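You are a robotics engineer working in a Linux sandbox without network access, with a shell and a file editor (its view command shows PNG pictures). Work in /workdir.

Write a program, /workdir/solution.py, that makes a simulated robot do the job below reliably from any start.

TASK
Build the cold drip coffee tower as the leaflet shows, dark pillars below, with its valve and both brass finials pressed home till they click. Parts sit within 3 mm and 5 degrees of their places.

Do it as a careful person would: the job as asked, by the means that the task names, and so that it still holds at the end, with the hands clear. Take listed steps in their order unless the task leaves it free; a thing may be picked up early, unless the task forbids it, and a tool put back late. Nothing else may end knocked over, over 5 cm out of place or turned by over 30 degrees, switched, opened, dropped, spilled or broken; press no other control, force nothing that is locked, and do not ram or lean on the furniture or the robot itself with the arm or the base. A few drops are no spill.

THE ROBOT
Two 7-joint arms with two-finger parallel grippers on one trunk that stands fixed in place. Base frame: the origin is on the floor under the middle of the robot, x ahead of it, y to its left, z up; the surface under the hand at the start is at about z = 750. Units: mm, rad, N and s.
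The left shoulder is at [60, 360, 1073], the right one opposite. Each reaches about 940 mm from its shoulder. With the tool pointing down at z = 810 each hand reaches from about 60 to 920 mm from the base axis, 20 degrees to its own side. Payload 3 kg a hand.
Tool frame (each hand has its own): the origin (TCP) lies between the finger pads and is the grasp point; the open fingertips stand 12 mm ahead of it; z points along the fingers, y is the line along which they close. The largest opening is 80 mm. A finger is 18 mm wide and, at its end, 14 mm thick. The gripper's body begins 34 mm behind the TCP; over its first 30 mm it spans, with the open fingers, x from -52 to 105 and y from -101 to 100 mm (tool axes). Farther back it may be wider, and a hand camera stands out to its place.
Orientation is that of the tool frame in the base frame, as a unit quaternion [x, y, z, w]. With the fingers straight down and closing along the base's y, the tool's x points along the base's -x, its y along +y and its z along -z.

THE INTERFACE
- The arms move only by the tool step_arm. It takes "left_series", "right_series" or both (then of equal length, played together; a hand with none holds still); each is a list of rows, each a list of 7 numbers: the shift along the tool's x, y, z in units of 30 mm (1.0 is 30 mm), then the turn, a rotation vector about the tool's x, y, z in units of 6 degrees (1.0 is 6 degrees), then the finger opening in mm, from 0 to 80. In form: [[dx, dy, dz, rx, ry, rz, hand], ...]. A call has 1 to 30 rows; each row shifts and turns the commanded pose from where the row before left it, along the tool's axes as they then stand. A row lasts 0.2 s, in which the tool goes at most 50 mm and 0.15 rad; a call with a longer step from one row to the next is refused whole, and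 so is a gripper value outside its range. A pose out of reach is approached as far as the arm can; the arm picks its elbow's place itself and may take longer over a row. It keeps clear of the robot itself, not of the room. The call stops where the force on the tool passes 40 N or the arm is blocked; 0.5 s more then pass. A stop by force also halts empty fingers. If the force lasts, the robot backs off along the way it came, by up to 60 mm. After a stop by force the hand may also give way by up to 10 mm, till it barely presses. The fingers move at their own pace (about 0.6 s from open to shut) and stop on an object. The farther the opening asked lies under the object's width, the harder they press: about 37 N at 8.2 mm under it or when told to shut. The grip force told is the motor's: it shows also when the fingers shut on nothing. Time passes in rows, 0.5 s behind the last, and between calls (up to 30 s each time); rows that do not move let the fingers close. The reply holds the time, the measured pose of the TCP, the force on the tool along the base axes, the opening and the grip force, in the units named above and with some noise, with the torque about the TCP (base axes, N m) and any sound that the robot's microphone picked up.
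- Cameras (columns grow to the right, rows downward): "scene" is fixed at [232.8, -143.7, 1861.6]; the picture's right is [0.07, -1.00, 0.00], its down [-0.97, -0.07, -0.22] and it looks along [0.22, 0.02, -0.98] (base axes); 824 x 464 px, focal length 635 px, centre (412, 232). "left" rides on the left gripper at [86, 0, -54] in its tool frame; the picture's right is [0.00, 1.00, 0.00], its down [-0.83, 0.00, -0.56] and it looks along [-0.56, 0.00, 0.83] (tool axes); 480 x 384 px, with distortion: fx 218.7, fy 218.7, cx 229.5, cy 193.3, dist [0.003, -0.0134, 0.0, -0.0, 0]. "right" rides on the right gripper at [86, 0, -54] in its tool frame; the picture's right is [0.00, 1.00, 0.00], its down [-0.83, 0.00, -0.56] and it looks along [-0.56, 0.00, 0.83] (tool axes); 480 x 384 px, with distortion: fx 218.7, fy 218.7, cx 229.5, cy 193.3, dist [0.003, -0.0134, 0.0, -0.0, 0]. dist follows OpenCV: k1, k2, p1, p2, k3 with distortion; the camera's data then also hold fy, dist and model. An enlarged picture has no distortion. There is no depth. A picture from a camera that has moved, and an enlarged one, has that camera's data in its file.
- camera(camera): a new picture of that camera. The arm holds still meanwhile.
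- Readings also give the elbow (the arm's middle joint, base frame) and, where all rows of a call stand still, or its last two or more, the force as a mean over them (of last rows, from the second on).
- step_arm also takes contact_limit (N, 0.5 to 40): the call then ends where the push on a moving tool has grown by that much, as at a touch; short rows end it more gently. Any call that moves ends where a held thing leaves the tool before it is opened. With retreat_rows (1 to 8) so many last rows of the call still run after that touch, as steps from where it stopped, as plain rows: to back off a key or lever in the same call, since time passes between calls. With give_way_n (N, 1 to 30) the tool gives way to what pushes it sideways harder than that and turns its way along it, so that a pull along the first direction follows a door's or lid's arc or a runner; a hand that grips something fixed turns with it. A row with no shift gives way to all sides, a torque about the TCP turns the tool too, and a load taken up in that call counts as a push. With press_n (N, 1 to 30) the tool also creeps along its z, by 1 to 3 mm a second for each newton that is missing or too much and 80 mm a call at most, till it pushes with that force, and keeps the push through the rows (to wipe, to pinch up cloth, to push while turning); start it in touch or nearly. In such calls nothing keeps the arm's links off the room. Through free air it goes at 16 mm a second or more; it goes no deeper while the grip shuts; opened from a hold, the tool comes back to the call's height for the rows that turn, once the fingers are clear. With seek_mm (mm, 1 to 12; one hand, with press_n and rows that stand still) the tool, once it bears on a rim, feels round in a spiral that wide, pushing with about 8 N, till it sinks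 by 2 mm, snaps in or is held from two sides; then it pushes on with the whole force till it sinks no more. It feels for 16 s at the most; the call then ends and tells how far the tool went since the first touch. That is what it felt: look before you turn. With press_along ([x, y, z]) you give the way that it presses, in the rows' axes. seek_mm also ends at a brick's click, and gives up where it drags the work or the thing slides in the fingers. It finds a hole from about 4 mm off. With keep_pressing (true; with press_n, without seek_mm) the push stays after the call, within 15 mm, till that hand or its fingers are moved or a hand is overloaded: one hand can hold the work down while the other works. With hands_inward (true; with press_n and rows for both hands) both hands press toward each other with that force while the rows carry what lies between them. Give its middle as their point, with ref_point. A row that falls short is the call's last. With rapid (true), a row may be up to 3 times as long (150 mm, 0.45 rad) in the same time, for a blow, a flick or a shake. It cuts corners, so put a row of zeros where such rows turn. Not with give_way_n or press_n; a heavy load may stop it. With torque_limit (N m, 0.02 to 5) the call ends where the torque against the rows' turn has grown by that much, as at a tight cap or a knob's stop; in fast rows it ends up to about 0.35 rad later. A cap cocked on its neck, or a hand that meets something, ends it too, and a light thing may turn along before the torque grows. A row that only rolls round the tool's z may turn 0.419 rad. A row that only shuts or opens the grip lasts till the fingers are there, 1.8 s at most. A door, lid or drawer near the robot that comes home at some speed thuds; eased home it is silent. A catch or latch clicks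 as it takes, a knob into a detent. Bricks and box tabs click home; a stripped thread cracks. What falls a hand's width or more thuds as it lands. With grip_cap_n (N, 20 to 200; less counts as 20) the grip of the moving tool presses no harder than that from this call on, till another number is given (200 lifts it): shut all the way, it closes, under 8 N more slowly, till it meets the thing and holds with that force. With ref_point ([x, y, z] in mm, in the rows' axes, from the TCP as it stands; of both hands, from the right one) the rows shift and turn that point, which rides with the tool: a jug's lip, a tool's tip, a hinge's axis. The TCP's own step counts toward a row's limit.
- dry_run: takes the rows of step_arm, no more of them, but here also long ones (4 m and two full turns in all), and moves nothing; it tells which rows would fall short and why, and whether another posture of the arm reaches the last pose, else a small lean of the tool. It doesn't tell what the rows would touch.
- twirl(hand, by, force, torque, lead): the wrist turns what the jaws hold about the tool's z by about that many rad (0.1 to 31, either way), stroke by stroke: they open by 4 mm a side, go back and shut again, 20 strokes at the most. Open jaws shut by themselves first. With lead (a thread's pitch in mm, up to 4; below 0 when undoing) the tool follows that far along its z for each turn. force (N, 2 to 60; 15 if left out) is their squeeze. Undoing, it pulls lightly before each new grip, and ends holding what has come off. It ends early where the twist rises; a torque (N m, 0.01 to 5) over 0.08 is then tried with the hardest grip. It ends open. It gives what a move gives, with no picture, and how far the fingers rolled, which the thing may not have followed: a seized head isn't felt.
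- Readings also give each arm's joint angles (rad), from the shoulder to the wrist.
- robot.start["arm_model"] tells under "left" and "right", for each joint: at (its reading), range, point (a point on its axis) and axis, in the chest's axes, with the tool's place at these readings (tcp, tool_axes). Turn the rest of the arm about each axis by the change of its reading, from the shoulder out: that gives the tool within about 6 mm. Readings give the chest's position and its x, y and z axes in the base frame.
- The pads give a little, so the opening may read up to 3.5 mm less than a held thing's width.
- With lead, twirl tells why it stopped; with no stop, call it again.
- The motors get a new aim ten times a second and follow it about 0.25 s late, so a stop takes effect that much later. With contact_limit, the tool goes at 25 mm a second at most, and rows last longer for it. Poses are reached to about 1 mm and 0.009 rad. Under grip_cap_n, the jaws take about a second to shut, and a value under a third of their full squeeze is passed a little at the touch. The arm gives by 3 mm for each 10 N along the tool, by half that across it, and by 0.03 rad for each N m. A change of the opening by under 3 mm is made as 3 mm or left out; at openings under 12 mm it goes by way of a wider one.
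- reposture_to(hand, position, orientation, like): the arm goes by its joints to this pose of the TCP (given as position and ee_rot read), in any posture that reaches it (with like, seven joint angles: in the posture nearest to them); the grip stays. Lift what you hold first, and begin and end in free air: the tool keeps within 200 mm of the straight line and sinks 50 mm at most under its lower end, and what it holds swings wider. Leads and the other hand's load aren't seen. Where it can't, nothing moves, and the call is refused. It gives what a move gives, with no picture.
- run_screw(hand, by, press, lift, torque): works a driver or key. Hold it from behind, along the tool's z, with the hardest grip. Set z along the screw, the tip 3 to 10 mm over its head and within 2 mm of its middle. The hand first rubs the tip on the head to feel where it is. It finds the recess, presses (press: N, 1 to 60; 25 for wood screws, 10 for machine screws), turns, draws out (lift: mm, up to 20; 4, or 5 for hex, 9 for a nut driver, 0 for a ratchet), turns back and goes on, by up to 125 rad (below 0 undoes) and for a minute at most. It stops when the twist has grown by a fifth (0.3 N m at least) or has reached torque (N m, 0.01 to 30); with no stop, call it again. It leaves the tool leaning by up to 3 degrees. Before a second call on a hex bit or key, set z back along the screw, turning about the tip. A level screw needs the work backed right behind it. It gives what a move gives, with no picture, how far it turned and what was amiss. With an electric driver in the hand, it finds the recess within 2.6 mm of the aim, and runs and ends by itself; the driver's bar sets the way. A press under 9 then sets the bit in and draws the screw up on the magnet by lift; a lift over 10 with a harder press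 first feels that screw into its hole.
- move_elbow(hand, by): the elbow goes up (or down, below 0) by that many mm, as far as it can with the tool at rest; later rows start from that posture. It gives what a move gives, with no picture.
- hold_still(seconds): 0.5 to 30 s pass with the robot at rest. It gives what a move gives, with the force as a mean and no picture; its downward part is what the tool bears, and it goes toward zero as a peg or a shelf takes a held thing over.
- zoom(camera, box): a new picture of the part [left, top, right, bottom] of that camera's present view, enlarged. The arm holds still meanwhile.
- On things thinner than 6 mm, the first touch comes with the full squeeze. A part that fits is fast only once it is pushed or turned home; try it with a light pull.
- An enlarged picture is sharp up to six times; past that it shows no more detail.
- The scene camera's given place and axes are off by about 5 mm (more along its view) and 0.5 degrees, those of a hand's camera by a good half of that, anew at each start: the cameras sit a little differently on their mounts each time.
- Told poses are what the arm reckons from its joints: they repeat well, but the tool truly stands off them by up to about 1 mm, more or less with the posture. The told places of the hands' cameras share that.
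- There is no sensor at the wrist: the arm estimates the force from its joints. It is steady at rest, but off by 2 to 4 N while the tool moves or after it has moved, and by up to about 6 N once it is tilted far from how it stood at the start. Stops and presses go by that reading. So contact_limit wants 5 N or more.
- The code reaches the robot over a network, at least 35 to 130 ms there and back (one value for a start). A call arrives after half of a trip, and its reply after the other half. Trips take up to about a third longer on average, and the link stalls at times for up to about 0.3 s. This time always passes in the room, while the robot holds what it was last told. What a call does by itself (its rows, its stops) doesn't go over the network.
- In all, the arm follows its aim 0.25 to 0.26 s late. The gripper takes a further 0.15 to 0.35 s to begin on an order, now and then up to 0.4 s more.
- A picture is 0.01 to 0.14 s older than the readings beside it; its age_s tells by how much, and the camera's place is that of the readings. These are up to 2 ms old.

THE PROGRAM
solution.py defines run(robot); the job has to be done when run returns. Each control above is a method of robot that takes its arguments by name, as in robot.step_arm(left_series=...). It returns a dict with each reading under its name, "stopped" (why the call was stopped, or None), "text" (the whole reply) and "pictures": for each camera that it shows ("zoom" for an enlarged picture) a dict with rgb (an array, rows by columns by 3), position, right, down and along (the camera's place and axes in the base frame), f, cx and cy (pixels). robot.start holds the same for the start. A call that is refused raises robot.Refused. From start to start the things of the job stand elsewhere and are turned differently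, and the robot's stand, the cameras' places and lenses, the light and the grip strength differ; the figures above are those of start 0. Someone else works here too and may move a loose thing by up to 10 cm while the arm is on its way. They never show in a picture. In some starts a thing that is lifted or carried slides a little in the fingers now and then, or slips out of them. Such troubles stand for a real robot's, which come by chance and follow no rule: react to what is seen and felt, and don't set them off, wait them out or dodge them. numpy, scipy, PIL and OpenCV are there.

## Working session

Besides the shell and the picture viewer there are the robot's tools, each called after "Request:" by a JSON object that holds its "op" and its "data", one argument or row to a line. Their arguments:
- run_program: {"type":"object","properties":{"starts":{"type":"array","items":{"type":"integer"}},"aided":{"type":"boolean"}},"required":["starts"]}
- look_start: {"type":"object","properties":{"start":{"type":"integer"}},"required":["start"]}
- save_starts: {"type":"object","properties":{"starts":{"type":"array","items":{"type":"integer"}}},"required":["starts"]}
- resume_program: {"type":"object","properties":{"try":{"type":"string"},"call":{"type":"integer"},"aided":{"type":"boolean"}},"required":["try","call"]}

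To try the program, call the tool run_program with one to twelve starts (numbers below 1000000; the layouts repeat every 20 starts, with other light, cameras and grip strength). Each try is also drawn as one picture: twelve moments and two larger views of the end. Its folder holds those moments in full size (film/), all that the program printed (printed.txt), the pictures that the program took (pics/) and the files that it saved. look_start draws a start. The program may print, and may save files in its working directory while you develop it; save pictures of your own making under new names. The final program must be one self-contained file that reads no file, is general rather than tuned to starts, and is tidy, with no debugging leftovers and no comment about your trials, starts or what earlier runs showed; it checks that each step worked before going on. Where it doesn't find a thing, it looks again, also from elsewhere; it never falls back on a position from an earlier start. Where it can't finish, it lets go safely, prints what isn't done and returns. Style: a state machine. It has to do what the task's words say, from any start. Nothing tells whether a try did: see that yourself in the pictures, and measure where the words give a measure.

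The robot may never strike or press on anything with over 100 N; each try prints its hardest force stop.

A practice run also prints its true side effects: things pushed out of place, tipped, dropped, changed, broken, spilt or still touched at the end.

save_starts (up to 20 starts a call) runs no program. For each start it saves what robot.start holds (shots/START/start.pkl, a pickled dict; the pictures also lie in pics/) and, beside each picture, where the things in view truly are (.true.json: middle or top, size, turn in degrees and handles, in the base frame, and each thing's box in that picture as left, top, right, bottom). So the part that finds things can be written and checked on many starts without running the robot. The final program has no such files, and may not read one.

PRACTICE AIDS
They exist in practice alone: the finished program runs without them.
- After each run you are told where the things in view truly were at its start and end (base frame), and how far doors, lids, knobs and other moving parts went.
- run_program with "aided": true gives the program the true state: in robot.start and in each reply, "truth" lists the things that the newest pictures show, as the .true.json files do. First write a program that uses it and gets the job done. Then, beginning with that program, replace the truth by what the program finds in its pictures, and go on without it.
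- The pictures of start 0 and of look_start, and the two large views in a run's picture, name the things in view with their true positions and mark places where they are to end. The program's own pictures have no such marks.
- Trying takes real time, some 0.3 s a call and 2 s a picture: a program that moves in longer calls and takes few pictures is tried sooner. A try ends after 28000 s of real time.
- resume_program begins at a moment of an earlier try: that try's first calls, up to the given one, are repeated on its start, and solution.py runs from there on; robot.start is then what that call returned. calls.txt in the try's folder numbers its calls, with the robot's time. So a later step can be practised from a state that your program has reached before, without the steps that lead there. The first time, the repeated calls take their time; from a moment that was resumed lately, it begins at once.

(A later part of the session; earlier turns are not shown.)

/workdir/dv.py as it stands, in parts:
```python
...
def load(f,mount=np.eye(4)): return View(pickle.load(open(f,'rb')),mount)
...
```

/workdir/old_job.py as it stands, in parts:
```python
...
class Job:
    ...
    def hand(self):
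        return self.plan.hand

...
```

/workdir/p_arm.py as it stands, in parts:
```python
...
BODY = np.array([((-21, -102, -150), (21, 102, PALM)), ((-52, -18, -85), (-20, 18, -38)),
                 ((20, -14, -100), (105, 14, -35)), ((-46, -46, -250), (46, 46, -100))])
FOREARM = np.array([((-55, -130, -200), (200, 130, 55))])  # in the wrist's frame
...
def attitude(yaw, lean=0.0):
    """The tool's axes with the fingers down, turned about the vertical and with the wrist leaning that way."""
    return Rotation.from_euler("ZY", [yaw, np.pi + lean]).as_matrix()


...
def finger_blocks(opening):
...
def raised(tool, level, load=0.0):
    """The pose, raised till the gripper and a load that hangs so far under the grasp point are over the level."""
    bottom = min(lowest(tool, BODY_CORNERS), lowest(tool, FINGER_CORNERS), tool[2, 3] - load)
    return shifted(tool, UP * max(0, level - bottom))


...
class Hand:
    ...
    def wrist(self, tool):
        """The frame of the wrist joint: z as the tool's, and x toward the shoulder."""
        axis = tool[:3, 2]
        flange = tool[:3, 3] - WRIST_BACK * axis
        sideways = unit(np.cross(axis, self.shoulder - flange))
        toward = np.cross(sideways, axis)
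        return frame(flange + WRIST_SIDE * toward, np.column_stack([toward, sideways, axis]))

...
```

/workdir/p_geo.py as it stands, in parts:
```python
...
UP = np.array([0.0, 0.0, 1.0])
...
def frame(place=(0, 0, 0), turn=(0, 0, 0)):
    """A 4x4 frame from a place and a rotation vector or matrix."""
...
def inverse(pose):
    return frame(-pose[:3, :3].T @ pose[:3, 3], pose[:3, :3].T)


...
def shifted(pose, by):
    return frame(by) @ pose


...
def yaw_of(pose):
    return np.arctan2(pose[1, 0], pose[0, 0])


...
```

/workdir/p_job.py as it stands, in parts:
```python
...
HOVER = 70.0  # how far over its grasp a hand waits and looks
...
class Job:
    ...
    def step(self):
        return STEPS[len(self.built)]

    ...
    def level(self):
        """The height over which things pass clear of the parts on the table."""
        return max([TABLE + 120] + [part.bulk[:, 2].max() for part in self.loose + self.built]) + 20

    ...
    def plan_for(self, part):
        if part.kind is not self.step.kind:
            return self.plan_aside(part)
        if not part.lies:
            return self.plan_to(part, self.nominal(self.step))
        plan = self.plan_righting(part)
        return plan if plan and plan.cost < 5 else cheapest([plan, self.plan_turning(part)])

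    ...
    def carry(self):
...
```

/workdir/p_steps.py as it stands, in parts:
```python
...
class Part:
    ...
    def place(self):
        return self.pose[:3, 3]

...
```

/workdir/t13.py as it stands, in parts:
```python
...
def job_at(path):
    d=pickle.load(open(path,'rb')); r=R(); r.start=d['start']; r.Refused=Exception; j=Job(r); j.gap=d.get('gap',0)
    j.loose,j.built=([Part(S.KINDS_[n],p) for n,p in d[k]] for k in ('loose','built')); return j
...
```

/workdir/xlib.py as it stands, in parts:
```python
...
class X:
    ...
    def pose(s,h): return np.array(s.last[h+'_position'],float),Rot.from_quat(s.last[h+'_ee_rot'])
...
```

```bash
cd /workdir && sed -n 400,760p p_job.py; cat p_dev.py; cat build.sh
```

```text
        board, hand = self.board, self.hand
        others = self.others(board)
        view = hand.look(board.bulk, 8)
        pose, fit = match(view, board.shape, [board.pose], 6, STANDING, others)
        if fit < GOOD_FIT:
            hand.move(shifted(hand.aim, UP * 80), pace=20)
            view, turned = hand.look(board.bulk, 110), board.shape.turned(board.pose, yaws(*range(-45, 46, 5)))
            pose, fit = match(view, board.shape, turned, 110, STANDING)
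        log('board', fit, pose[:3, 3] - board.place, np.degrees(yaw_of(pose) - yaw_of(board.pose))); show(view, board.shape, pose, others)  #DEV
        if fit < GOOD_FIT:
            return None
        moved, distance = pose @ inverse(board.pose), np.linalg.norm(pose[:3, 3] - board.place)
        for part in self.built:
            part.pose = moved @ part.pose
        return distance

    def sight_seat(self):
        """The seat of the held part, from the parts that guide it."""
        step, seat, spots = self.step, self.nominal(self.step), []
        for guide in (self.built[index] for index in step.guides):
            bulk, others = guide.bulk, self.others(guide)
            view = self.hand.look(bulk[bulk[:, 2] > seat[2, 3] - 20], 6)
            pose, fit = settle([view], guide.shape, guide.pose, GUIDED, others, reaches=(1.5, 1.0, 0.6, 0.6))
            log('guide', fit, pose[:3, 3] - guide.place, pose[:3, 3] - self.nominal(STEPS[self.built.index(guide)])[:3, 3]); show(view, guide.shape, pose, others)  #DEV
            if fit > GOOD_FIT:
                guide.pose = pose
            spots.append(carry(guide.pose, UP * (seat[2, 3] + step.depth - guide.place[2])))
        if spots:
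            seat[:2, 3] = np.mean(spots, 0)[:2]
        if step.kind is deck:
            way = spots[0] - spots[1]
            seat = frame(seat[:3, 3], UP * np.arctan2(way[1], way[0]))
        return seat

    def off_seat(self):
        """Where the held part is, reckoned from its seat."""
        return (self.hand.pose @ self.grip)[:3, 3] - self.seat[:3, 3]

    # States

    def survey(self):
        wanted = [step.kind for step in STEPS[len(self.built):]] if self.built else [foot]
        for part in self.loose:
            wanted.remove(part.kind)
        sightings = []
        for count, together in enumerate(self.stations()):
            for hand, tool, spot, reach in together:
                if hand.reaches(tool):
                    self.use(hand)
                    hand.travel(tool, self.level())
                    sightings += self.sightings(hand.panorama(), set(wanted), spot, reach)
            found = self.sort_out(sightings, wanted, SURE if count < 2 else LIKELY)
            if len(found) == len(wanted):
                break
        else:
            found = self.sort_out(sightings, wanted, FAINT)
        self.built += [part for part in found if part.kind is foot]
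        self.loose += [part for part in found if part.kind is not foot]
        self.lead = None
        if self.gap is None and self.loose:
            sides = np.sort([part.place[1] for part in self.loose])
            self.gap = sides[np.diff(sides).argmax():][:2].mean()
            self.front = min(part.place[0] for part in self.loose) - WORK_MARGIN
        if not self.built or self.calibrated and all(part.kind is not self.step.kind for part in self.loose):
            print(f"The {self.step.kind.name} is not to be found.")
            return State.GIVE_UP
        return State.PLAN if self.calibrated else State.CALIBRATE

    def calibrate(self):
        base = self.built[0]
        for hand in self.hands:
            self.use(hand)
            views, seen, hand.mount = [], [], np.eye(4)
            for yaw, lean, away in CALIBRATION_VIEWS:
                turn = frame(turn=attitude(hand.sign * np.radians(yaw), np.radians(lean)))
                camera = turn @ hand.camera
                tool = shifted(turn, base.place + UP * 15 - away * camera[:3, 2] - camera[:3, 3])
                if hand.reaches(tool):
                    hand.travel(tool, 0 if views else TABLE + 240)
                    views.append(hand.look(base.bulk, 15))
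                    pose, fit = match_deep(views[-1], FOOT, FOOT.turned(base.pose, yaws(-2, 0, 2)), LEVEL)
                    log('  view', fit, pose[:3, 3] - base.place)  #DEV
                    if fit < GOOD_FIT:
                        return self.lose(self.built.pop(), "the foot is not where it was")
                    seen.append(pose)
            if len(views) < 2:
                print("The foot is out of reach.")
                return State.GIVE_UP
            base.pose, hand.mount, fit = calibrate(views, FOOT, seen, TABLE)
            log(hand.side, len(views), fit, base.place, hand.mount[:3, 3], np.degrees(turn_of(hand.mount)))  #DEV
            if fit < GOOD_FIT:
                return self.setback("the pictures of the foot don't agree", State.CALIBRATE)
        self.calibrated, self.setbacks = True, 0
        return State.PLAN

    def plan(self):
        if len(self.built) == len(STEPS):
            return State.FINISH
        parts = [part for part in self.loose if part.kind is self.step.kind]
        if not parts:
            return State.SURVEY
        options = []
        for self.part in sorted(parts, key=lambda part: 0.3 * part.place[1] - part.place[0] - 2 * part.place[2]):
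            plan = self.plan_for(self.part)
            if plan:
                options.append((max(plan.cost, FAIR_COST), self.part, plan))
        if not options:
            return self.lose(self.part, f"the {self.step.kind.name} seems to be out of reach")
        _, self.part, self.chosen = min(options, key=itemgetter(0))
        return State.INSPECT

    def inspect(self):
        """Looks down on the part and on what stands close to the gripper's way, and plans again."""
        self.use(self.chosen.hand)
        hand, part = self.hand, self.part
        tool, hand.opening = self.chosen.tool, self.chosen.opening
        hand.travel(raised(shifted(tool, UP * HOVER), self.level()), self.level())
        for other in self.loose:
            if other is not part and clearance(tool, [*BODY, *finger_blocks(hand.opening)], other.bulk) < 20:
                self.sight_loose(other)
        if not self.sight_loose(part):
            return self.miss()
        self.chosen = self.plan_for(part)
        self.chosen and log('==', self.part.kind.name, self.chosen.hand.side, np.degrees(heading(self.part.pose @ inverse(self.chosen.grip))), 180 - tilt_of(self.chosen.grip), np.degrees(heading(self.chosen.end)), *([] if self.chosen.cost < 9 and not part.lies else ['cost', self.chosen.cost, self.chosen.end[:3, 3]]))  #DEV
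        if not self.chosen:
            return self.setback(f"the {part.kind.name} is not to be taken as it rests", State.PLAN)
        return State.MAKE_ROOM if self.chosen.cost > CRAMPED and part.kind is self.step.kind else State.APPROACH

    def make_room(self):
        """Turns to the part that is most in the gripper's way, if setting that one aside helps."""
        part, options = self.part, [(self.chosen.cost - 5, self.part, self.chosen)]
        near = [other for other in self.loose if np.linalg.norm(other.middle - part.middle) < 140
                and other.kind not in (part.kind, deck, valve)]
        for cost, self.part in [(self.cost_without(other), other) for other in near]:
            plan = cost < options[0][0] and self.plan_aside(self.part)
            if plan and plan.cost < CRAMPED:
                options.append((cost, self.part, plan))
        _, self.part, self.chosen = min(options, key=itemgetter(0))
        log('room', self.part.kind.name, [(round(o[0]), o[1].kind.name) for o in options])  #DEV
        return State.APPROACH if self.part is part else State.INSPECT

    def approach(self):
        self.use(self.chosen.hand)
        hand, part, ungrip = self.hand, self.part, inverse(self.chosen.grip)
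        hand.opening = self.chosen.opening
        hand.descend(shifted(part.pose @ ungrip, UP * HOVER), self.level())
        far = self.sight_loose(part)
        if not far:
            return self.miss()
        if np.linalg.norm(turn_of(part.pose @ ungrip @ inverse(self.chosen.tool))) > 0.2:
            return self.setback(f"the {part.kind.name} does not rest as it seemed to", State.RECOVER)
        hand.move(shifted(part.pose @ ungrip, UP * 25), pace=8, contact_limit=10)
        views, others = [far, hand.look(part.bulk, 8)], self.others(part)[:-1]
        hand.settle_aim()
        resting, fit = settle(views, part.shape, part.pose, STANDING, others)
        anyhow, better = settle(views, part.shape, part.pose, ANYHOW, others, reaches=(4, 2.5, 1.5, 1.0, 0.6, 0.6))
        log('both', fit, resting[:3, 3] - part.place, better, anyhow[:3, 3] - part.place, tilt_of(anyhow))  #DEV
        if max(fit, better) < GOOD_FIT:
            return self.miss()
        part.seen_at(anyhow if better > fit + 0.05 else resting)
        return State.GRASP

    def grasp(self):
        hand, part = self.hand, self.part
        tool = part.pose @ inverse(self.chosen.grip)
        if hand.go(tool, pace=2.5 if part.lies else 4, contact_limit=8):
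            log('touch', hand.pose[:3, 3] - tool[:3, 3])  #DEV
            short = hand.pose[2, 3] - tool[2, 3]
            if short < 14:
                self.bumps.append(hand.pose)
            if short > (2 if part.lies else 4):
                return self.setback(f"the fingers don't get down to the {part.kind.name}", State.RECOVER)
            hand.move(shifted(hand.aim, UP * 1.5))
        view = hand.look(part.bulk, 6)
        pose, fit = settle([view], part.shape, part.pose, STANDING, self.others(part))
        log('low', fit, pose[:3, 3] - part.place, 'err', (inverse(hand.pose) @ pose @ inverse(self.chosen.grip))[:3, 3]); show(view, part.shape, pose)  #DEV
        if fit < GOOD_FIT - 0.1:
            return self.lose(part, f"the {part.kind.name} is not between the fingers")
        part.pose = pose
        hand.grip(0 if part.lies else part.kind.width - 10)
        self.grip, self.home, self.carries = inverse(hand.pose) @ part.pose, part.pose, 0
        self.grip[1, 3] = self.chosen.grip[1, 3]
        log('width', hand.width, part.kind.width, hand.force)  #DEV
        if not self.holding():
            hand.grip(self.chosen.opening)
            return self.lose(part, f"the fingers missed the {part.kind.name}")
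        self.loose.remove(part)
        sheltered = part.lies and cdist(part.bulk[:, :2], self.built[0].bulk[:, :2]).min() < 6
        return State.DRAW_OUT if sheltered else State.CARRY

    def draw_out(self):
        """Draws a part that lies partly on the foot out lengthwise, so that it can rise past the decks."""
        hand, along = self.hand, unit(self.part.pose[:3, 2] * [1, 1, 0])
        outward = along * np.sign(along @ (self.part.middle - self.built[0].place))
        hand.move(shifted(hand.aim, UP * 14), shifted(hand.aim, UP * 14 + outward * 55), pace=4, contact_limit=8)
        return State.CARRY

    def carry(self):
        hand = self.hand
        self.carries += 1
        if self.carries > MOST_CARRIES:
            self.failed.append(self.chosen)
            return State.SET_DOWN
        hand.move(shifted(hand.aim, UP * 25), pace=8)
        if not self.holding():
            return State.RECOVER
        if self.chosen.rest is not None:
            self.home = self.chosen.rest
            return State.SET_DOWN
        hover = self.over_seat(self.nominal(self.step), self.grip, heading(self.chosen.end), self.hover_height())
        hand.travel(hover, self.level(), self.part.kind.hold)
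        return State.SIGHT

    def sight(self):
        if not self.holding():
            return State.RECOVER
        if not self.sight_held():
            return self.setback(f"the {self.part.kind.name} is not clearly seen in the fingers", State.CARRY)
        moved = self.sight_tower()
        if moved is None or moved > 8:
            return self.setback("the tower is not where it was", State.CARRY)
        self.seat = self.sight_seat()
        return State.INSERT

    def insert(self):
        """Lowers the part; where it lands on the rim of its seat, tries a little to each side in turn."""
        hand, step = self.hand, self.step
        seated, bias = self.over_seat(self.seat, self.grip, heading(hand.aim), 0), np.zeros(3)
        hand.clicked = False
        for height, pace in ((9, 8), (5, 3), (2.5, 3)):
            hand.move(shifted(seated, UP * (step.depth + height) + bias), pace=pace)
            bias += 0.7 * (UP * (step.depth + height) - self.off_seat())
        for aside in (np.zeros(3), *circle(1.3, 0, 9)[0][::2], *circle(2.5, 0, 9)[0][1::2]):
            if aside.any():
                hand.move(shifted(hand.aim, UP * 4), shifted(seated, UP * (step.depth + 2.5) + bias + aside), pace=3)
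            stopped = hand.go(shifted(seated, UP * (step.depth - 5) + bias + aside), pace=1.2, contact_limit=7)
            log(' rim', aside[:2], self.off_seat(), hand.force, 'STOP' if stopped else '')  #DEV
            if not self.holding():
                return State.RECOVER
            if self.off_seat()[2] < step.depth - 3:
                self.seat = shifted(self.seat, aside)
                break
        else:
            return self.setback(f"the {step.kind.name} does not enter its seat", State.CARRY)
        for height, pace in ((min(3, step.depth - 5), 2.5), (-3, 1.0)):
            stopped = stopped or hand.go(shifted(seated, UP * height + bias + aside), pace=pace, contact_limit=7)
            log(' at', height, self.off_seat(), hand.force, 'STOP' if stopped else '')  #DEV
        if not self.holding():
            return State.RECOVER
        return State.PRESS if step.clicks or self.off_seat()[2] > 2.5 else State.RELEASE

    def press(self):
        hand, step = self.hand, self.step
        for force in (16, 22, 30) if step.clicks else (10,):
            hand.press(force)
            log(' pressed', force, self.off_seat(), hand.force, hand.clicked)  #DEV
            if step.clicks and hand.clicked:
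                break
        if self.off_seat()[2] > (7 if step.clicks else 4) and not hand.clicked:
            return self.setback(f"the {step.kind.name} does not go home", State.CARRY)
        hand.go(shifted(hand.aim, -self.off_seat() * [1, 1, 0]), pace=1)
        log(' centred', self.off_seat(), hand.force)  #DEV
        return State.RELEASE

    def release(self):
        hand = self.hand
        self.grip, self.part.pose = None, self.seat
        hand.grip(self.part.kind.width + 12)
        hand.go(shifted(hand.aim, UP * 20), pace=6)
        hand.settle_aim()
        hand.move(shifted(hand.aim, UP * 25), pace=15)
        return State.TAMP if self.step.clicks and not hand.clicked else State.CHECK

    def tamp(self):
        """Pushes a part that hasn't clicked yet with the tips of the shut fingers."""
        hand, part = self.hand, self.part
        touch = frame((*part.place[:2], part.bulk[:, 2].max() + FINGERTIP), attitude(heading(hand.aim)))
        hand.move(shifted(touch, UP * 25), pace=8)
        hand.grip(0)
        hand.go(touch, pace=2, contact_limit=7)
        hand.press(30)
        if not hand.clicked:
            hand.go(shifted(hand.aim, -UP * 45 * GIVE), pace=1)
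            hand.aim = hand.pose
        log(' tamped', hand.pose[:3, 3] - touch[:3, 3], hand.force, hand.clicked)  #DEV
        hand.go(shifted(touch, UP * 30), pace=6)
        hand.grip(50)
        return State.CHECK

    def check(self):
        hand, part, seen = self.hand, self.part, None
        for rise, turn in ((0, 0), (30, 0), (0, 0.5)):
            if rise or turn:
                hand.move(shifted(hand.aim, UP * rise) @ frame(turn=UP * turn), pace=15)
            view, others = hand.look(part.bulk, 8), self.others(part)
            pose, fit = settle([view], part.shape, self.seat, SEATED, others)
            off = pose[:3, 3] - self.seat[:3, 3]
            log('check', fit, off, tilt_of(pose)); show(view, part.shape, pose, others)  #DEV
            if fit > GOOD_FIT and np.abs(off).max() < 2.5 and tilt_of(pose) < 4:
                part.pose = frame((*pose[:2, 3], self.seat[2, 3]), UP * yaw_of(pose))
                break
            seen = pose if fit > GOOD_FIT else seen
        else:
            if not (self.step.clicks and hand.clicked):
                if seen is None:
                    return self.lose(part, f"the {part.kind.name} is not in its seat")
                part.pose = seen
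                self.loose.append(part)
                return self.setback(f"the {part.kind.name} sits askew", State.PLAN)
        if self.step.clicks and not hand.clicked:
            self.silent.append(part)
        self.built.append(part)
        self.part, self.setbacks = None, 0
        self.failed, self.missed, self.bumps = [], [], []
        return State.PLAN

    def recover(self):
        hand = self.hand
        if self.grip is None:
            hand.go(shifted(hand.aim, UP * 30), pace=8, contact_limit=10)
            self.failed += [self.chosen] if self.part else []
            return State.PLAN if self.calibrated else State.SURVEY
        hand.grip(hand.opening)
        if self.holding():
            return State.CARRY
        self.part.pose = hand.pose @ self.grip
        return self.lose(self.part, f"the {self.part.kind.name} slipped out of the fingers")

    def set_down(self):
        """Sets the held part down on the table, so that it can be taken in another way."""
        hand, part = self.hand, self.part
        tool = self.home @ inverse(self.grip)
        hand.descend(shifted(tool, UP * 20), self.level(), part.kind.hold)
        hand.go(shifted(tool, -UP * 4), pace=1.5, contact_limit=6)
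        if not self.holding():
            return State.RECOVER
        log('set down', (hand.pose - tool)[:3, 3], hand.force)  #DEV
        part.pose, self.grip = self.home, None
        self.loose.append(part)
        hand.grip(self.chosen.opening)
        hand.move(shifted(hand.aim, UP * 45), pace=8)
        self.setbacks += 1
        return State.PLAN if self.setbacks <= MOST_SETBACKS else State.GIVE_UP

    def give_up(self):
        if self.holding():
            self.set_down()
        return State.FINISH

    def finish(self):
        left = [f"the click of the {part.kind.name}" for part in self.silent]
        left += [step.kind.name for step in STEPS[len(self.built):]]
        print("Not done: " + ", ".join(left) + "." if left else "The tower is built.")
        for hand in self.hands:
            self.park(hand)
        return State.DONE


def run(robot):
    Job(robot).run()


# DEV
np.set_printoptions(precision=2, suppress=True, linewidth=200)
_n = [0, 0]
_j = {'left': np.zeros(2), 'right': np.zeros(2)}
import pickle, os
_f = open('log.txt' if os.getcwd() != '/workdir' else os.devnull, 'w')
def log(*a):
    print('[%d]' % _n[1], *[('%.2f' % x if isinstance(x, float) else x) for x in a], flush=True, file=_f)
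def show(view, shape, pose, others=()):
    im = view.rgb.astype('u1')[..., ::-1].copy()
    p, t, _, w, _ = shape.outline(pose, view.eye, max(.8, 5 * view.grain(pose[:3, 3])), others)
    for (u, v), k in zip(view.project(p), w):
        if -9 < u < 3000 and -9 < v < 3000: cv2.circle(im, (int(u * 16), int(v * 16)), 12, (0, 255, 0) if k > .9 else (255, 0, 255), -1, cv2.LINE_AA, 4)
    cv2.putText(im, str(_n[1]), (3, 14), 0, .5, (0, 0, 255), 1)
    cv2.imwrite('o%03d.jpg' % _n[1], im)
class Counter:
    def __init__(s, r): s.r = r; s.start = r.start; s.Refused = r.Refused
    def __getattr__(s, k):
        def f(**a):
            _n[1] += 1
            r = getattr(s.r, k)(**a)
            for l in r['text'].split('\n'):
                if any(w in l.lower() for w in ('sound', 'click', 'heard', 'thud', 'press', 'seek', 'short', 'left the', 'slip', 'slid')) or (r['stopped'] and l.startswith('stopped') and 'as much as' not in l): log('   TEXT', l[:300], [r.get(k[:-6] + 'position') for k in a if k.endswith('_series')])
            for sd in ('left', 'right'):
                if sd + '_joint angles' in r: _j[sd] = np.maximum(_j[sd], np.abs(r[sd + '_joint angles'])[[0, 2]])
            return r
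        return f
KINDS_ = {k.name: k for k in [s.kind for s in STEPS]}
_plan = Job.plan
def _dump(self):
    pickle.dump(dict(gap=self.gap, front=self.front, start={k: v for k, v in self.hands[0].robot.start.items() if k != 'truth'}, hands=[(h.aim, h.opening, h.mount) for h in self.hands], loose=[(p.kind.name, p.pose) for p in self.loose], built=[(p.kind.name, p.pose) for p in self.built]), open('st%03d.pkl' % _n[1], 'wb'))
    log('joints', _j['left'], _j['right']); _j.update(left=np.zeros(2), right=np.zeros(2))
    return _plan(self)
Job.plan = _dump
_pan = Hand.panorama
def _panorama(self):
    v = _pan(self); cv2.imwrite('pan%03d.jpg' % _n[1], v.rgb[::-1, ::-1, ::-1].astype('u1')); return v
Hand.panorama = _panorama
def resumed(robot):
    c = Counter(robot)
    path = min((l.split() for l in open('/workdir/resume.txt')), key=lambda l: abs(float(l[1]) - robot.start['t']))[0]
    d = pickle.load(open(path, 'rb')); _n[1] = int(path[-7:-4])
    c.start = d['start']; job = Job(c)
    for h, v in zip(job.hands, d['hands']):
        h.aim, h.opening, h.mount = v; h.pose = h.aim
    job.loose, job.built = ([Part(KINDS_[n], p) for n, p in d[k]] for k in ('loose', 'built'))
    job.front = d.get('front', 0); job.calibrated = True; job.gap = d.get('gap', job.built[0].place[1])
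    def once():
        del job.survey
        return State.PLAN
    job.survey = once
    if 'lead' in d:
        del job.survey
        job.lead = d['lead']; job.missed = [Part(KINDS_[n], p) for n, p in d['missed']]
        for h in job.hands: h.note(robot.start); h.aim = h.pose
    return job
def run(robot):
    if 'arm_model' in robot.start and robot.start['t'] == 0:
        return Job(Counter(robot)).run()
    resumed(robot).run()
if os.path.exists('/workdir/hook.py'):
    exec(open('/workdir/hook.py').read())
#!/bin/sh
# ./build.sh [dev]
cd /workdir
if [ "$1" = dev ]; then cat p_geo.py p_kit.py p_steps.py p_vis.py p_arm.py p_job.py p_dev.py > solution.py
else cat p_geo.py p_kit.py p_steps.py p_vis.py p_arm.py p_job.py | grep -v '#DEV' > solution.py; fi
python -c "import solution"
```

```bash
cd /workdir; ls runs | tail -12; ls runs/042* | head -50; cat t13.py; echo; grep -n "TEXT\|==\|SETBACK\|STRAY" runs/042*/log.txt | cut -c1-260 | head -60
```

```text
040_start200
041_start301
041_start302
041_start303
041_start305
041_start306
041_start308
041_start309
041_start311
042_start301
043_start311
044_start302
calls.txt
film
film.png
log.txt
o320.jpg
o323.jpg
o328.jpg
o331.jpg
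o336.jpg
o339.jpg
o343.jpg
o346.jpg
o352.jpg
o355.jpg
o359.jpg
o362.jpg
o366.jpg
o371.jpg
o372.jpg
o373.jpg
o383.jpg
o386.jpg
o389.jpg
o393.jpg
o397.jpg
o398.jpg
o399.jpg
o400.jpg
o410.jpg
o412.jpg
o413.jpg
o414.jpg
o417.jpg
o421.jpg
o425.jpg
o426.jpg
o427.jpg
o440.jpg
o442.jpg
o445.jpg
o449.jpg
o453.jpg
o454.jpg
o455.jpg
o472.jpg
o475.jpg
o478.jpg
o482.jpg
o486.jpg
o487.jpg
# offline: plan for a stored state with a modified part
from t10 import *
import time
np.set_printoptions(precision=1,suppress=True)
def job_at(path):
    d=pickle.load(open(path,'rb')); r=R(); r.start=d['start']; r.Refused=Exception; j=Job(r); j.gap=d.get('gap',0)
    j.loose,j.built=([Part(S.KINDS_[n],p) for n,p in d[k]] for k in ('loose','built')); return j
if __name__=='__main__':
    j=job_at(sys.argv[1])
    for p in j.loose:
        if p.kind is j.step.kind:
            j.part=p; t=time.time(); c=j.plan_for(p); tool=p.pose@inverse(c.grip)
            print(p.place,p.lies,round(c.cost,1),c.hand.side,tool[:3,3],round(np.degrees(heading(tool))),round(180-tilt_of(tool)),None if c.rest is None else round(tilt_of(c.rest)),round(time.time()-t,1))

4:[320] == pale pillar right -45.00 10.00 0.00 cost 12.13 [ 503.36 -165.97  940.12]
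6:[324] SETBACK a move was stopped (stopped in row 6 (right hand): the force on the tool changed by as much as was asked; the commanded pose now lies on the row's line, as far along as the tool got)
9:[328] == pale pillar left -45.00 10.00 0.00 cost 16.27 [ 503.36 -165.97  940.12]
11:[332] SETBACK a move was stopped (stopped in row 6 (left hand): the force on the tool changed by as much as was asked; the commanded pose now lies on the row's line, as far along as the tool got)
14:[336] == pale pillar right 150.00 40.00 0.00 cost 18.67 [ 503.36 -165.97  941.72]
16:[340] SETBACK a move was stopped (stopped in row 6 (right hand): the force on the tool changed by as much as was asked; the commanded pose now lies on the row's line, as far along as the tool got)
19:[343] == pale pillar right 150.00 50.00 0.00 cost 18.90 [ 503.36 -165.97  941.35]
23:[349] SETBACK the fingers don't get down to the pale pillar
26:[352] == pale pillar right 135.00 50.00 0.00 cost 19.44 [ 503.36 -165.97  941.35]
28:[356] SETBACK a move was stopped (stopped in row 6 (right hand): the force on the tool changed by as much as was asked; the commanded pose now lies on the row's line, as far along as the tool got)
31:[359] == pale pillar right -180.00 50.00 0.00 cost 19.66 [ 503.36 -165.97  941.35]
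45:[386] == deck left 0.04 0.00 -8.11
62:[414] == finial left -30.00 15.00 -0.00
73:[434]    TEXT heard: snap [[522.1, -44.6, 972.1]]
79:[442] == finial left 0.00 20.00 0.00
92:[466]    TEXT heard: snap [[504.8, -169.1, 966.7]]
98:[475] == water tank right 0.00 0.00 0.00
111:[500] == valve left 0.00 0.00 0.00
124:[523]    TEXT heard: snap [[513.9, -105.9, 1018.5]]
130:[532] == tank cover right 0.00 10.00 0.00
```

```bash
cd /workdir && ls runs/043* | head -50; grep -n "TEXT\|==\|SETBACK\|STRAY\|found\|hover" runs/043*/log.txt | cut -c1-260 | head -30
```

```text
calls.txt
film
film.png
log.txt
o607.jpg
o612.jpg
o617.jpg
o622.jpg
o627.jpg
o632.jpg
o637.jpg
o642.jpg
o647.jpg
o652.jpg
o657.jpg
o662.jpg
o667.jpg
o672.jpg
o685.jpg
o690.jpg
o725.jpg
o770.jpg
pan605.jpg
pan683.jpg
pan701.jpg
pan711.jpg
pan722.jpg
pan736.jpg
pan746.jpg
pan757.jpg
pan768.jpg
pan781.jpg
pan791.jpg
pan802.jpg
pan813.jpg
pan823.jpg
pan834.jpg
pan846.jpg
pan856.jpg
pan867.jpg
pan878.jpg
pics
printed.txt
solution.py
st605.pkl
st610.pkl
st615.pkl
st620.pkl
st625.pkl
st630.pkl
1:[605]   found valve 0.75 [441.95 202.22 775.32]
3:[607] hover 0.69 [ 0.2   1.94 -0.53] 0.69 92.05 exp 1.00
4:[607] == valve left -61.07 102.05 -90.00 cost 9.91 [353.99 136.59 759.26]
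5:[609] SETBACK a move was stopped (stopped in row 15 (left hand): the force on the tool changed by as much as was asked; the commanded pose now lies on the row's line, as far along as the tool got)
7:[612] hover 0.56 [-0.04 -0.04 -0.38] 0.56 92.07 exp 1.00
8:[612] == valve left -61.09 102.07 -90.00 cost 17.91 [353.99 136.59 759.24]
9:[614] SETBACK a move was stopped (stopped in row 15 (left hand): the force on the tool changed by as much as was asked; the commanded pose now lies on the row's line, as far along as the tool got)
11:[617] hover 0.59 [ 0.12 -0.11 -0.4 ] 0.59 92.09 exp 1.00
12:[617] == valve left -61.20 102.09 -90.00 cost 26.05 [353.99 136.59 759.21]
13:[619] SETBACK a move was stopped (stopped in row 15 (left hand): the force on the tool changed by as much as was asked; the commanded pose now lies on the row's line, as far along as the tool got)
15:[622] hover 0.56 [-0.17  0.22 -0.37] 0.56 92.11 exp 1.00
16:[622] == valve left -61.05 102.11 -90.00 cost 33.83 [353.99 136.59 759.19]
18:[624] SETBACK a move was stopped (stopped in row 15 (left hand): the force on the tool changed by as much as was asked; the commanded pose now lies on the row's line, as far along as the tool got)
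20:[627] hover 0.59 [ 0.52 -0.86 -0.34] 0.59 92.13 exp 1.00
21:[627] == valve left -61.06 102.13 -90.00 cost 42.48 [353.99 136.59 759.17]
23:[629] SETBACK a move was stopped (stopped in row 15 (left hand): the force on the tool changed by as much as was asked; the commanded pose now lies on the row's line, as far along as the tool got)
25:[632] hover 0.65 [-0.04  0.05 -0.13] 0.65 92.12 exp 1.00
26:[632] == valve left -61.32 102.12 -90.00 cost 50.47 [353.99 136.59 759.17]
28:[634] SETBACK a move was stopped (stopped in row 15 (left hand): the force on the tool changed by as much as was asked; the commanded pose now lies on the row's line, as far along as the tool got)
30:[637] hover 0.64 [-0.2   0.1   0.03] 0.64 92.10 exp 1.00
31:[637] == valve left -61.36 102.10 -90.00 cost 58.32 [353.99 136.59 759.19]
33:[639] SETBACK a move was stopped (stopped in row 15 (left hand): the force on the tool changed by as much as was asked; the commanded pose now lies on the row's line, as far along as the tool got)
35:[642] hover 0.61 [-0.06 -0.11  0.01] 0.61 92.08 exp 1.00
36:[642] == valve left -61.46 102.08 -90.00 cost 66.33 [353.99 136.59 759.23]
38:[644] SETBACK a move was stopped (stopped in row 15 (left hand): the force on the tool changed by as much as was asked; the commanded pose now lies on the row's line, as far along as the tool got)
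40:[647] hover 0.60 [ 0.1   0.08 -0.13] 0.60 92.07 exp 1.00
41:[647] == valve left -61.25 102.07 -90.00 cost 74.26 [353.99 136.59 759.23]
43:[649] SETBACK a move was stopped (stopped in row 15 (left hand): the force on the tool changed by as much as was asked; the commanded pose now lies on the row's line, as far along as the tool got)
45:[652] hover 0.61 [ 0.11  0.11 -0.23] 0.61 92.07 exp 1.00
46:[652] == valve left -61.19 102.07 -90.00 cost 82.21 [353.99 136.59 759.23]
```

```bash
cd /workdir && head -40 runs/043*/calls.txt | cut -c1-330; echo ...; grep -n "^6[01][0-9]\b" runs/043*/calls.txt | cut -c1-300 | head; ls runs/043*/film; ls runs/043*/pics | head -20
```

```text
1 3.4 s step_arm
2 6.9 s step_arm
3 7.0 s zoom
4 7.0 s zoom
5 7.1 s zoom
6 7.2 s zoom
7 7.2 s zoom
8 7.3 s zoom
9 7.3 s zoom
10 7.4 s zoom
11 7.5 s zoom
12 16.4 s step_arm
13 16.4 s zoom
14 16.5 s zoom
15 16.5 s zoom
16 16.6 s zoom
17 16.6 s zoom
18 16.7 s zoom
19 16.8 s zoom
20 16.8 s zoom
21 16.9 s zoom
22 29.2 s step_arm
23 31.4 s step_arm
24 31.4 s zoom
25 31.5 s zoom
26 31.5 s zoom
27 31.6 s zoom
28 31.6 s zoom
29 31.7 s zoom
30 31.8 s zoom
31 31.8 s zoom
32 31.9 s zoom
33 43.9 s step_arm
34 47.5 s step_arm
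35 47.5 s zoom
36 51.7 s step_arm
37 51.8 s zoom
38 54.8 s step_arm
39 54.8 s zoom
40 59.0 s step_arm
...
600:600 1040.2 s zoom
601:601 1040.3 s zoom
602:602 1040.3 s zoom
603:603 1040.4 s zoom
604:604 1040.4 s zoom
605:605 1040.5 s zoom
606:606 1073.2 s step_arm
607:607 1073.3 s zoom
608:608 1104.1 s step_arm
609:609 1110.5 s step_arm
00_0s.png
01_59s.png
02_154s.png
03_216s.png
04_374s.png
05_514s.png
06_825s.png
07_1164s.png
08_1469s.png
09_1781s.png
10_2224s.png
11_2576s.png
642_zoom.json
642_zoom.png
643_zoom.json
643_zoom.png
644_zoom.json
644_zoom.png
645_zoom.json
645_zoom.png
646_zoom.json
646_zoom.png
647_zoom.json
647_zoom.png
648_zoom.json
648_zoom.png
649_zoom.json
649_zoom.png
650_zoom.json
650_zoom.png
652_zoom.json
652_zoom.png
```

```bash
cd /workdir && cat t10.py | head -30; cat > t28.py <<'EOF'
from t13 import *
def report(path, row, label):
    j=job_at(path); d=pickle.load(open(path,'rb')); j.front=d.get('front',0)
    for p in j.loose:
        if p.kind is j.step.kind:
            j.part=p; yield j,p
def near(j,hand,tool,opening):
    out=[]
    for b in j.built:
        pts=b.bulk
        for name,T,blocks in (('body',tool,BODY),('fing',tool,finger_blocks(opening)),('fore',hand.wrist(tool),FOREARM)):
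            loc=carry(inverse(T),pts)
            for k,(lo,hi) in enumerate(blocks):
                g=np.maximum(lo-loc,loc-hi); dd=np.linalg.norm(np.maximum(g,0),axis=1)+np.minimum(g.max(1),0)
                i=dd.argmin(); out.append((round(dd[i],1),name,k,b.kind.name,loc[i].round()))
    return sorted(out,key=lambda o:o[0])[:5]
if __name__=='__main__':
  for j,p in report('runs/043_start311/st610.pkl',15,''):
    c=j.plan_for(p); tool=p.pose@inverse(c.grip); tgt=shifted(tool,UP*HOVER); top=raised(tgt,j.level())
    n=int(np.ceil((top[2,3]-tgt[2,3])/10)); print('rows',n,top[:3,3],tgt[:3,3],c.opening, 'foot',j.built[0].place,np.degrees(yaw_of(j.built[0].pose)))
    for row in (13,14,15):
        t=shifted(top,UP*(tgt[2,3]-top[2,3])*row/n); print(row,t[:3,3]); [print('   ',o) for o in near(j,c.hand,t,c.opening)]
  for j,p in report('runs/042_start301/st318.pkl',6,''):
    if p.place[2]<760: continue
    print(p.place,'foot',j.built[0].place,np.degrees(yaw_of(j.built[0].pose)),len(j.built))
    for h,yaw,lean in ((1,-45,10),(0,-45,10),(1,150,40),(1,150,50),(1,135,50),(1,180,50)):
        tool=frame(p.place+UP*70,attitude(np.radians(yaw),np.radians(lean))); tgt=shifted(tool,UP*HOVER); top=raised(tgt,j.level())
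        n=int(np.ceil((top[2,3]-tgt[2,3])/10)); print(h,yaw,lean,'rows',n,top[:3,3],tgt[:3,3])
        t=shifted(top,UP*(tgt[2,3]-top[2,3])*5.5/max(n,1)); [print('   ',o) for o in near(j,j.hands[h],t,42)[:3]]
EOF
python t28.py
```

```text
# offline planner check on all layouts
import json,pickle,sys,numpy as np
from multiprocessing import Pool
import solution as S
from solution import *
K={'foot':foot,'deck':deck,'dark pillar':dark,'pale pillar':pale,'spreader':spreader,'carafe':carafe,'catcher':catcher,'cylinder':cylinder,'filter':sieve,'water tank':tank,'cover':cover,'finial':finial}
class R: pass
def job_for(s):
    r=R(); r.start=pickle.load(open(f'shots/{s}/start.pkl','rb')); r.Refused=Exception
    j=Job(r)
    import glob
    T={}
    for f in glob.glob(f'shots/{s}/pics/000_*.true.json'):
        for t in json.load(open(f))['things']: T[(t['name'],tuple(np.round(t['centre'])))]=t
    for t in T.values():
        ks=[k for n,k in K.items() if n in t['name']]
        if not ks: continue
        k=ks[0]; p=Part(k,frame((*t['centre'][:2],750+k.rest),UP*np.radians(t['yaw'])))
        (j.built if k is foot else j.loose).append(p)
        if k is spreader: j.loose.append(Part(valve,p.pose@frame((-62,1,0))))
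    return j
def one(s):
    j=job_for(s); out=f'{s:2d} n={len(j.loose)} '
    while len(j.built)<len(STEPS):
        st=j.step
        if not any(p.kind is st.kind for p in j.loose): out+=f'[no {st.kind.name}] '; j.built.append(Part(st.kind,j.nominal(st))); continue
        r=S._plan(j)
        if r is not State.INSPECT: out+=f'!!{st.kind.name} '; j.part=[p for p in j.loose if p.kind is st.kind][0]
        else:
            c=j.chosen; tool=j.part.pose@inverse(c.grip); lean=180-tilt_of(c.grip)
rows 18 [ 451.4  195.8 1029. ] [451.4 195.8 849.7] 35.7 foot [504.   93.9 749.2] 90.78569932550843
13 [451.4 195.8 899.5]
    (np.float64(-2.4), 'body', 1, 'deck', array([-50.,  13., -42.]))
    (np.float64(9.4), 'body', 1, 'finial', array([-60.,  23., -42.]))
    (np.float64(12.5), 'body', 1, 'pale pillar', array([-56.,  24., -28.]))
    (np.float64(26.9), 'body', 0, 'deck', array([-48.,  13., -32.]))
    (np.float64(35.0), 'body', 0, 'pale pillar', array([-55.,  28., -28.]))
14 [451.4 195.8 889.5]
    (np.float64(-2.5), 'body', 1, 'deck', array([-50.,  13., -42.]))
    (np.float64(8.7), 'body', 1, 'pale pillar', array([-58.,  24., -38.]))
    (np.float64(10.9), 'body', 1, 'finial', array([-62.,  23., -52.]))
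    (np.float64(28.5), 'body', 0, 'deck', array([-50.,  13., -42.]))
    (np.float64(33.7), 'body', 3, 'finial', array([-68.,  30., -74.]))
15 [451.4 195.8 879.6]
    (np.float64(-0.7), 'body', 1, 'deck', array([-51.,  13., -52.]))
    (np.float64(9.3), 'body', 1, 'pale pillar', array([-59.,  24., -43.]))
    (np.float64(12.5), 'body', 1, 'finial', array([-63.,  23., -61.]))
    (np.float64(27.2), 'body', 3, 'finial', array([-66.,  27., -81.]))
    (np.float64(30.3), 'body', 0, 'deck', array([-51.,  13., -52.]))
[465.7 -45.9 766.2] foot [ 511.1 -105.4  750.5] 81.7986971937802 10
1 -45 10 rows 10 [465.7 -45.9 997.7] [465.7 -45.9 906.2]
    (np.float64(15.7), 'body', 0, 'pale pillar', array([-32.,  41., -23.]))
    (np.float64(19.0), 'fing', 3, 'pale pillar', array([-28.,  37.,   5.]))
    (np.float64(19.3), 'fing', 5, 'pale pillar', array([-30.,  41., -19.]))
0 -45 10 rows 10 [465.7 -45.9 997.7] [465.7 -45.9 906.2]
    (np.float64(15.7), 'body', 0, 'pale pillar', array([-32.,  41., -23.]))
    (np.float64(19.0), 'fing', 3, 'pale pillar', array([-28.,  37.,   5.]))
    (np.float64(19.3), 'fing', 5, 'pale pillar', array([-30.,  41., -19.]))
1 150 40 rows 10 [465.7 -45.9 999.3] [465.7 -45.9 906.2]
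    (np.float64(21.7), 'fing', 0, 'pale pillar', array([ 21., -28.,  30.]))
    (np.float64(36.9), 'fing', 1, 'pale pillar', array([ 21., -28.,  30.]))
    (np.float64(38.9), 'fing', 3, 'drip spreader', array([23., 30., 48.]))
1 150 50 rows 10 [465.7 -45.9 999.7] [465.7 -45.9 906.2]
    (np.float64(22.3), 'fing', 0, 'pale pillar', array([ 15., -28.,  34.]))
    (np.float64(38.9), 'fing', 1, 'pale pillar', array([ 15., -28.,  34.]))
    (np.float64(39.9), 'fing', 3, 'drip spreader', array([15., 30., 52.]))
1 135 50 rows 10 [465.7 -45.9 999.7] [465.7 -45.9 906.2]
    (np.float64(15.1), 'fing', 0, 'pale pillar', array([  9., -37.,  27.]))
    (np.float64(30.6), 'fing', 1, 'pale pillar', array([ 31., -41.,  17.]))
    (np.float64(35.4), 'fing', 2, 'pale pillar', array([ 31., -41.,  17.]))
1 180 50 rows 10 [465.7 -45.9 999.7] [465.7 -45.9 906.2]
    (np.float64(27.4), 'fing', 3, 'drip spreader', array([ 4., 49., 35.]))
    (np.float64(33.0), 'fing', 3, 'coffee filter', array([-6., 50., 41.]))
    (np.float64(34.2), 'fing', 0, 'pale pillar', array([21., -7., 41.]))
```

View /workdir/runs/043_start311/film/07_1164s.png

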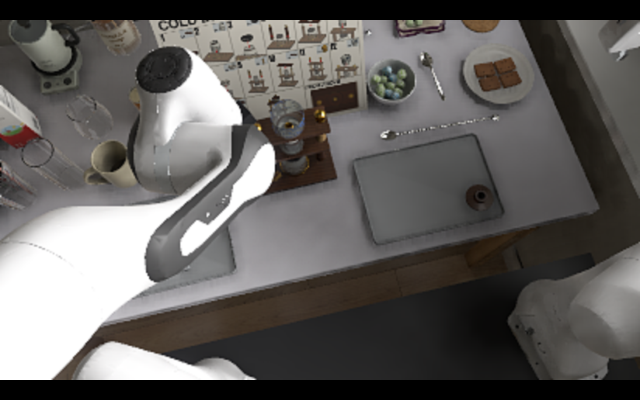

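```bash
cd /workdir && cat > t29.py <<'EOF'
from t28 import *
for j,p in report('runs/042_start301/st318.pkl',6,''):
    if p.place[2]<760: continue
    for h,yaw,lean,up in ((1,-45,10,28),(1,150,40,28),(1,150,50,28),(1,150,50,10),(1,150,50,0),(1,135,50,28),(1,180,50,28),(1,180,50,0)):
        tool=frame(p.place+UP*(70+up),attitude(np.radians(yaw),np.radians(lean)))
        print(h,yaw,lean,up); [print('   ',o) for o in near(j,j.hands[h],tool,42)[:2]]
EOF
python t29.py; sed -n 1,32p runs/042*/log.txt | cut -c1-200
```

```text
1 -45 10 28
    (np.float64(-9.6), 'body', 1, 'drip spreader', array([-42.,  -8., -70.]))
    (np.float64(-8.2), 'body', 0, 'pale pillar', array([-13.,  40., -77.]))
1 150 40 28
    (np.float64(7.7), 'body', 2, 'pale pillar', array([ 80., -19., -29.]))
    (np.float64(8.3), 'fing', 0, 'deck', array([ 13., -30.,  19.]))
1 150 50 28
    (np.float64(9.0), 'fing', 0, 'deck', array([ 18., -30.,  15.]))
    (np.float64(13.8), 'body', 2, 'pale pillar', array([103., -26., -28.]))
1 150 50 10
    (np.float64(9.3), 'body', 2, 'pale pillar', array([ 95., -21., -29.]))
    (np.float64(14.7), 'fing', 0, 'deck', array([ 24., -30.,   9.]))
1 150 50 0
    (np.float64(5.5), 'body', 2, 'pale pillar', array([105., -19., -33.]))
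    (np.float64(16.7), 'body', 2, 'drip spreader', array([104.,  20., -19.]))
1 135 50 28
    (np.float64(2.6), 'fing', 0, 'deck', array([  4., -35.,  15.]))
    (np.float64(13.3), 'fing', 1, 'deck', array([ 12., -35.,   8.]))
1 180 50 28
    (np.float64(12.0), 'body', 2, 'pale pillar', array([107.,  -2., -23.]))
    (np.float64(13.4), 'fing', 3, 'deck', array([13., 33., 25.]))
1 180 50 0
    (np.float64(3.2), 'body', 2, 'pale pillar', array([106.,  -3., -32.]))
    (np.float64(14.6), 'fing', 3, 'drip catcher', array([17., 44., 20.]))
[318]   found pale pillar 0.92 [465.7  -45.86 766.24]
[318] joints [0.18 0.1 ] [0.38 0.37]
[320] hover 0.93 [-0.26 -0.4   0.09] 0.93 0.11 exp 1.00
[320] == pale pillar right -45.00 10.00 0.00 cost 12.13 [ 503.36 -165.97  940.12]
[323] hover 0.96 [-0.12  0.24  0.07] 0.96 0.16 exp 1.00
[324] SETBACK a move was stopped (stopped in row 6 (right hand): the force on the tool changed by as much as was asked; the commanded pose now lies on the row's line, as far along as the tool got)
[325] joints [0.18 0.1 ] [0.1  0.68]
[328] hover 0.93 [1.26 1.46 0.41] 0.93 0.13 exp 1.00
[328] == pale pillar left -45.00 10.00 0.00 cost 16.27 [ 503.36 -165.97  940.12]
[331] hover 0.95 [0.26 0.31 0.13] 0.95 0.14 exp 1.00
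[332] SETBACK a move was stopped (stopped in row 6 (left hand): the force on the tool changed by as much as was asked; the commanded pose now lies on the row's line, as far along as the tool got)
[333] joints [0.39 0.48] [0.03 0.23]
[336] hover 0.97 [-1.2  -1.82 -0.29] 0.97 0.28 exp 1.00
[336] == pale pillar right 150.00 40.00 0.00 cost 18.67 [ 503.36 -165.97  941.72]
[339] hover 0.91 [-0.25  0.23 -0.4 ] 0.91 0.15 exp 1.00
[340] SETBACK a move was stopped (stopped in row 6 (right hand): the force on the tool changed by as much as was asked; the commanded pose now lies on the row's line, as far along as the tool got)
[341] joints [0.17 0.12] [0.59 0.33]
[343] hover 0.96 [ 0.14 -0.08 -0.2 ] 0.96 0.34 exp 1.00
[343] == pale pillar right 150.00 50.00 0.00 cost 18.90 [ 503.36 -165.97  941.35]
[346] hover 0.97 [-0.33 -0.33 -0.3 ] 0.97 0.44 exp 1.00
[348] both 0.96 [ 0.07  0.05 -0.01] 0.92 [-0.69 -0.68 -0.22] 1.28
[349] touch [-0.59  0.65 27.66]
[349] SETBACK the fingers don't get down to the pale pillar
[350] joints [0.17 0.12] [0.59 0.32]
[352] hover 0.95 [ 0.51  0.26 -0.11] 0.95 0.47 exp 1.00
[352] == pale pillar right 135.00 50.00 0.00 cost 19.44 [ 503.36 -165.97  941.35]
[355] hover 0.98 [-0.24  0.16 -0.11] 0.98 0.37 exp 1.00
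[356] SETBACK a move was stopped (stopped in row 6 (right hand): the force on the tool changed by as much as was asked; the commanded pose now lies on the row's line, as far along as the tool got)
[357] joints [0.17 0.12] [0.6  0.34]
[359] hover 0.96 [-0.27 -0.45  0.08] 0.96 0.21 exp 1.00
[359] == pale pillar right -180.00 50.00 0.00 cost 19.66 [ 503.36 -165.97  941.35]
[362] hover 0.98 [0.1  0.05 0.03] 0.98 0.10 exp 1.00
```

```bash
cd /workdir && diff <(sed -n '/def spares/,/^$/p' runs/042*/solution.py) <(sed -n '/def spares/,/^$/p' p_arm.py); grep -n "spares" runs/042*/solution.py runs/043*/solution.py | head; cat ed.py; cat t25.py | head -60
```

```text
runs/042_start301/solution.py:815:    def spares(self, tool, opening, points):
runs/042_start301/solution.py:1198:                     and hand.spares(tool, part.kind.width + 9, tower)]
runs/043_start311/solution.py:815:    def spares(self, tool, opening, points):
runs/043_start311/solution.py:1198:                     and hand.spares(tool, part.kind.width + 9, tower)]
def sub(f,*pairs):
    s=open(f).read()
    for a,b in zip(pairs[::2],pairs[1::2]):
        assert s.count(a)==1,(f,a,s.count(a))
        s=s.replace(a,b)
    open(f,'w').write(s)
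def cut(f,a,b,new):
    s=open(f).read(); i=s.index(a); j=s.index(b,i) if b else len(s)
    open(f,'w').write(s[:i]+new+s[j:])
from mk import *
from multiprocessing import Pool
import time
def one(a):
    s,k=a; run=f'runs/041_start{s}'; j,n,d=job(run,k); kind=j.missed[0].kind; out=f'-- {s} {kind.name} drop {d["lead"]} foot {j.built[0].place}'
    pans=[p for p in sorted(int(f[-7:-4]) for f in glob.glob(run+'/pan???.jpg')) if p>n][:1]
    for p in pans:
        hand,tool=j.station(d['lead'],170,0,1090); v=pan(run,p,hand.mount); t=time.time()
        ss=sorted(j.sightings(v,[kind],d['lead'],160),key=lambda s:-s[0])[:3]; out+=f' {time.time()-t:.0f}s'
        for m,q in ss: out+=f'\n   {m:.2f} {q.middle} tilt {tilt_of(q.pose):.0f} low {q.bulk[:,2].min():.0f} like {likeness(v,q.shape,q.pose):.2f}'
        q=j.part=ss[0][1]; j.loose.append(q); t=time.time(); c=j.plan_for(q)
        out+='\n   plan '+(f'{c.cost:.1f} {c.hand.side} yaw {np.degrees(heading(c.tool)):.0f} lean {180-tilt_of(c.tool):.0f} hold {inverse(c.grip)[2,3]:.0f}' if c else 'None')+f' {time.time()-t:.0f}s'
    return out
if __name__=='__main__':
    for o in Pool(2).imap(one,[(301,-1),(308,-1),(309,-1),(311,-1),(302,-1),(303,0),(306,2),(309,0)]): print(o)
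```

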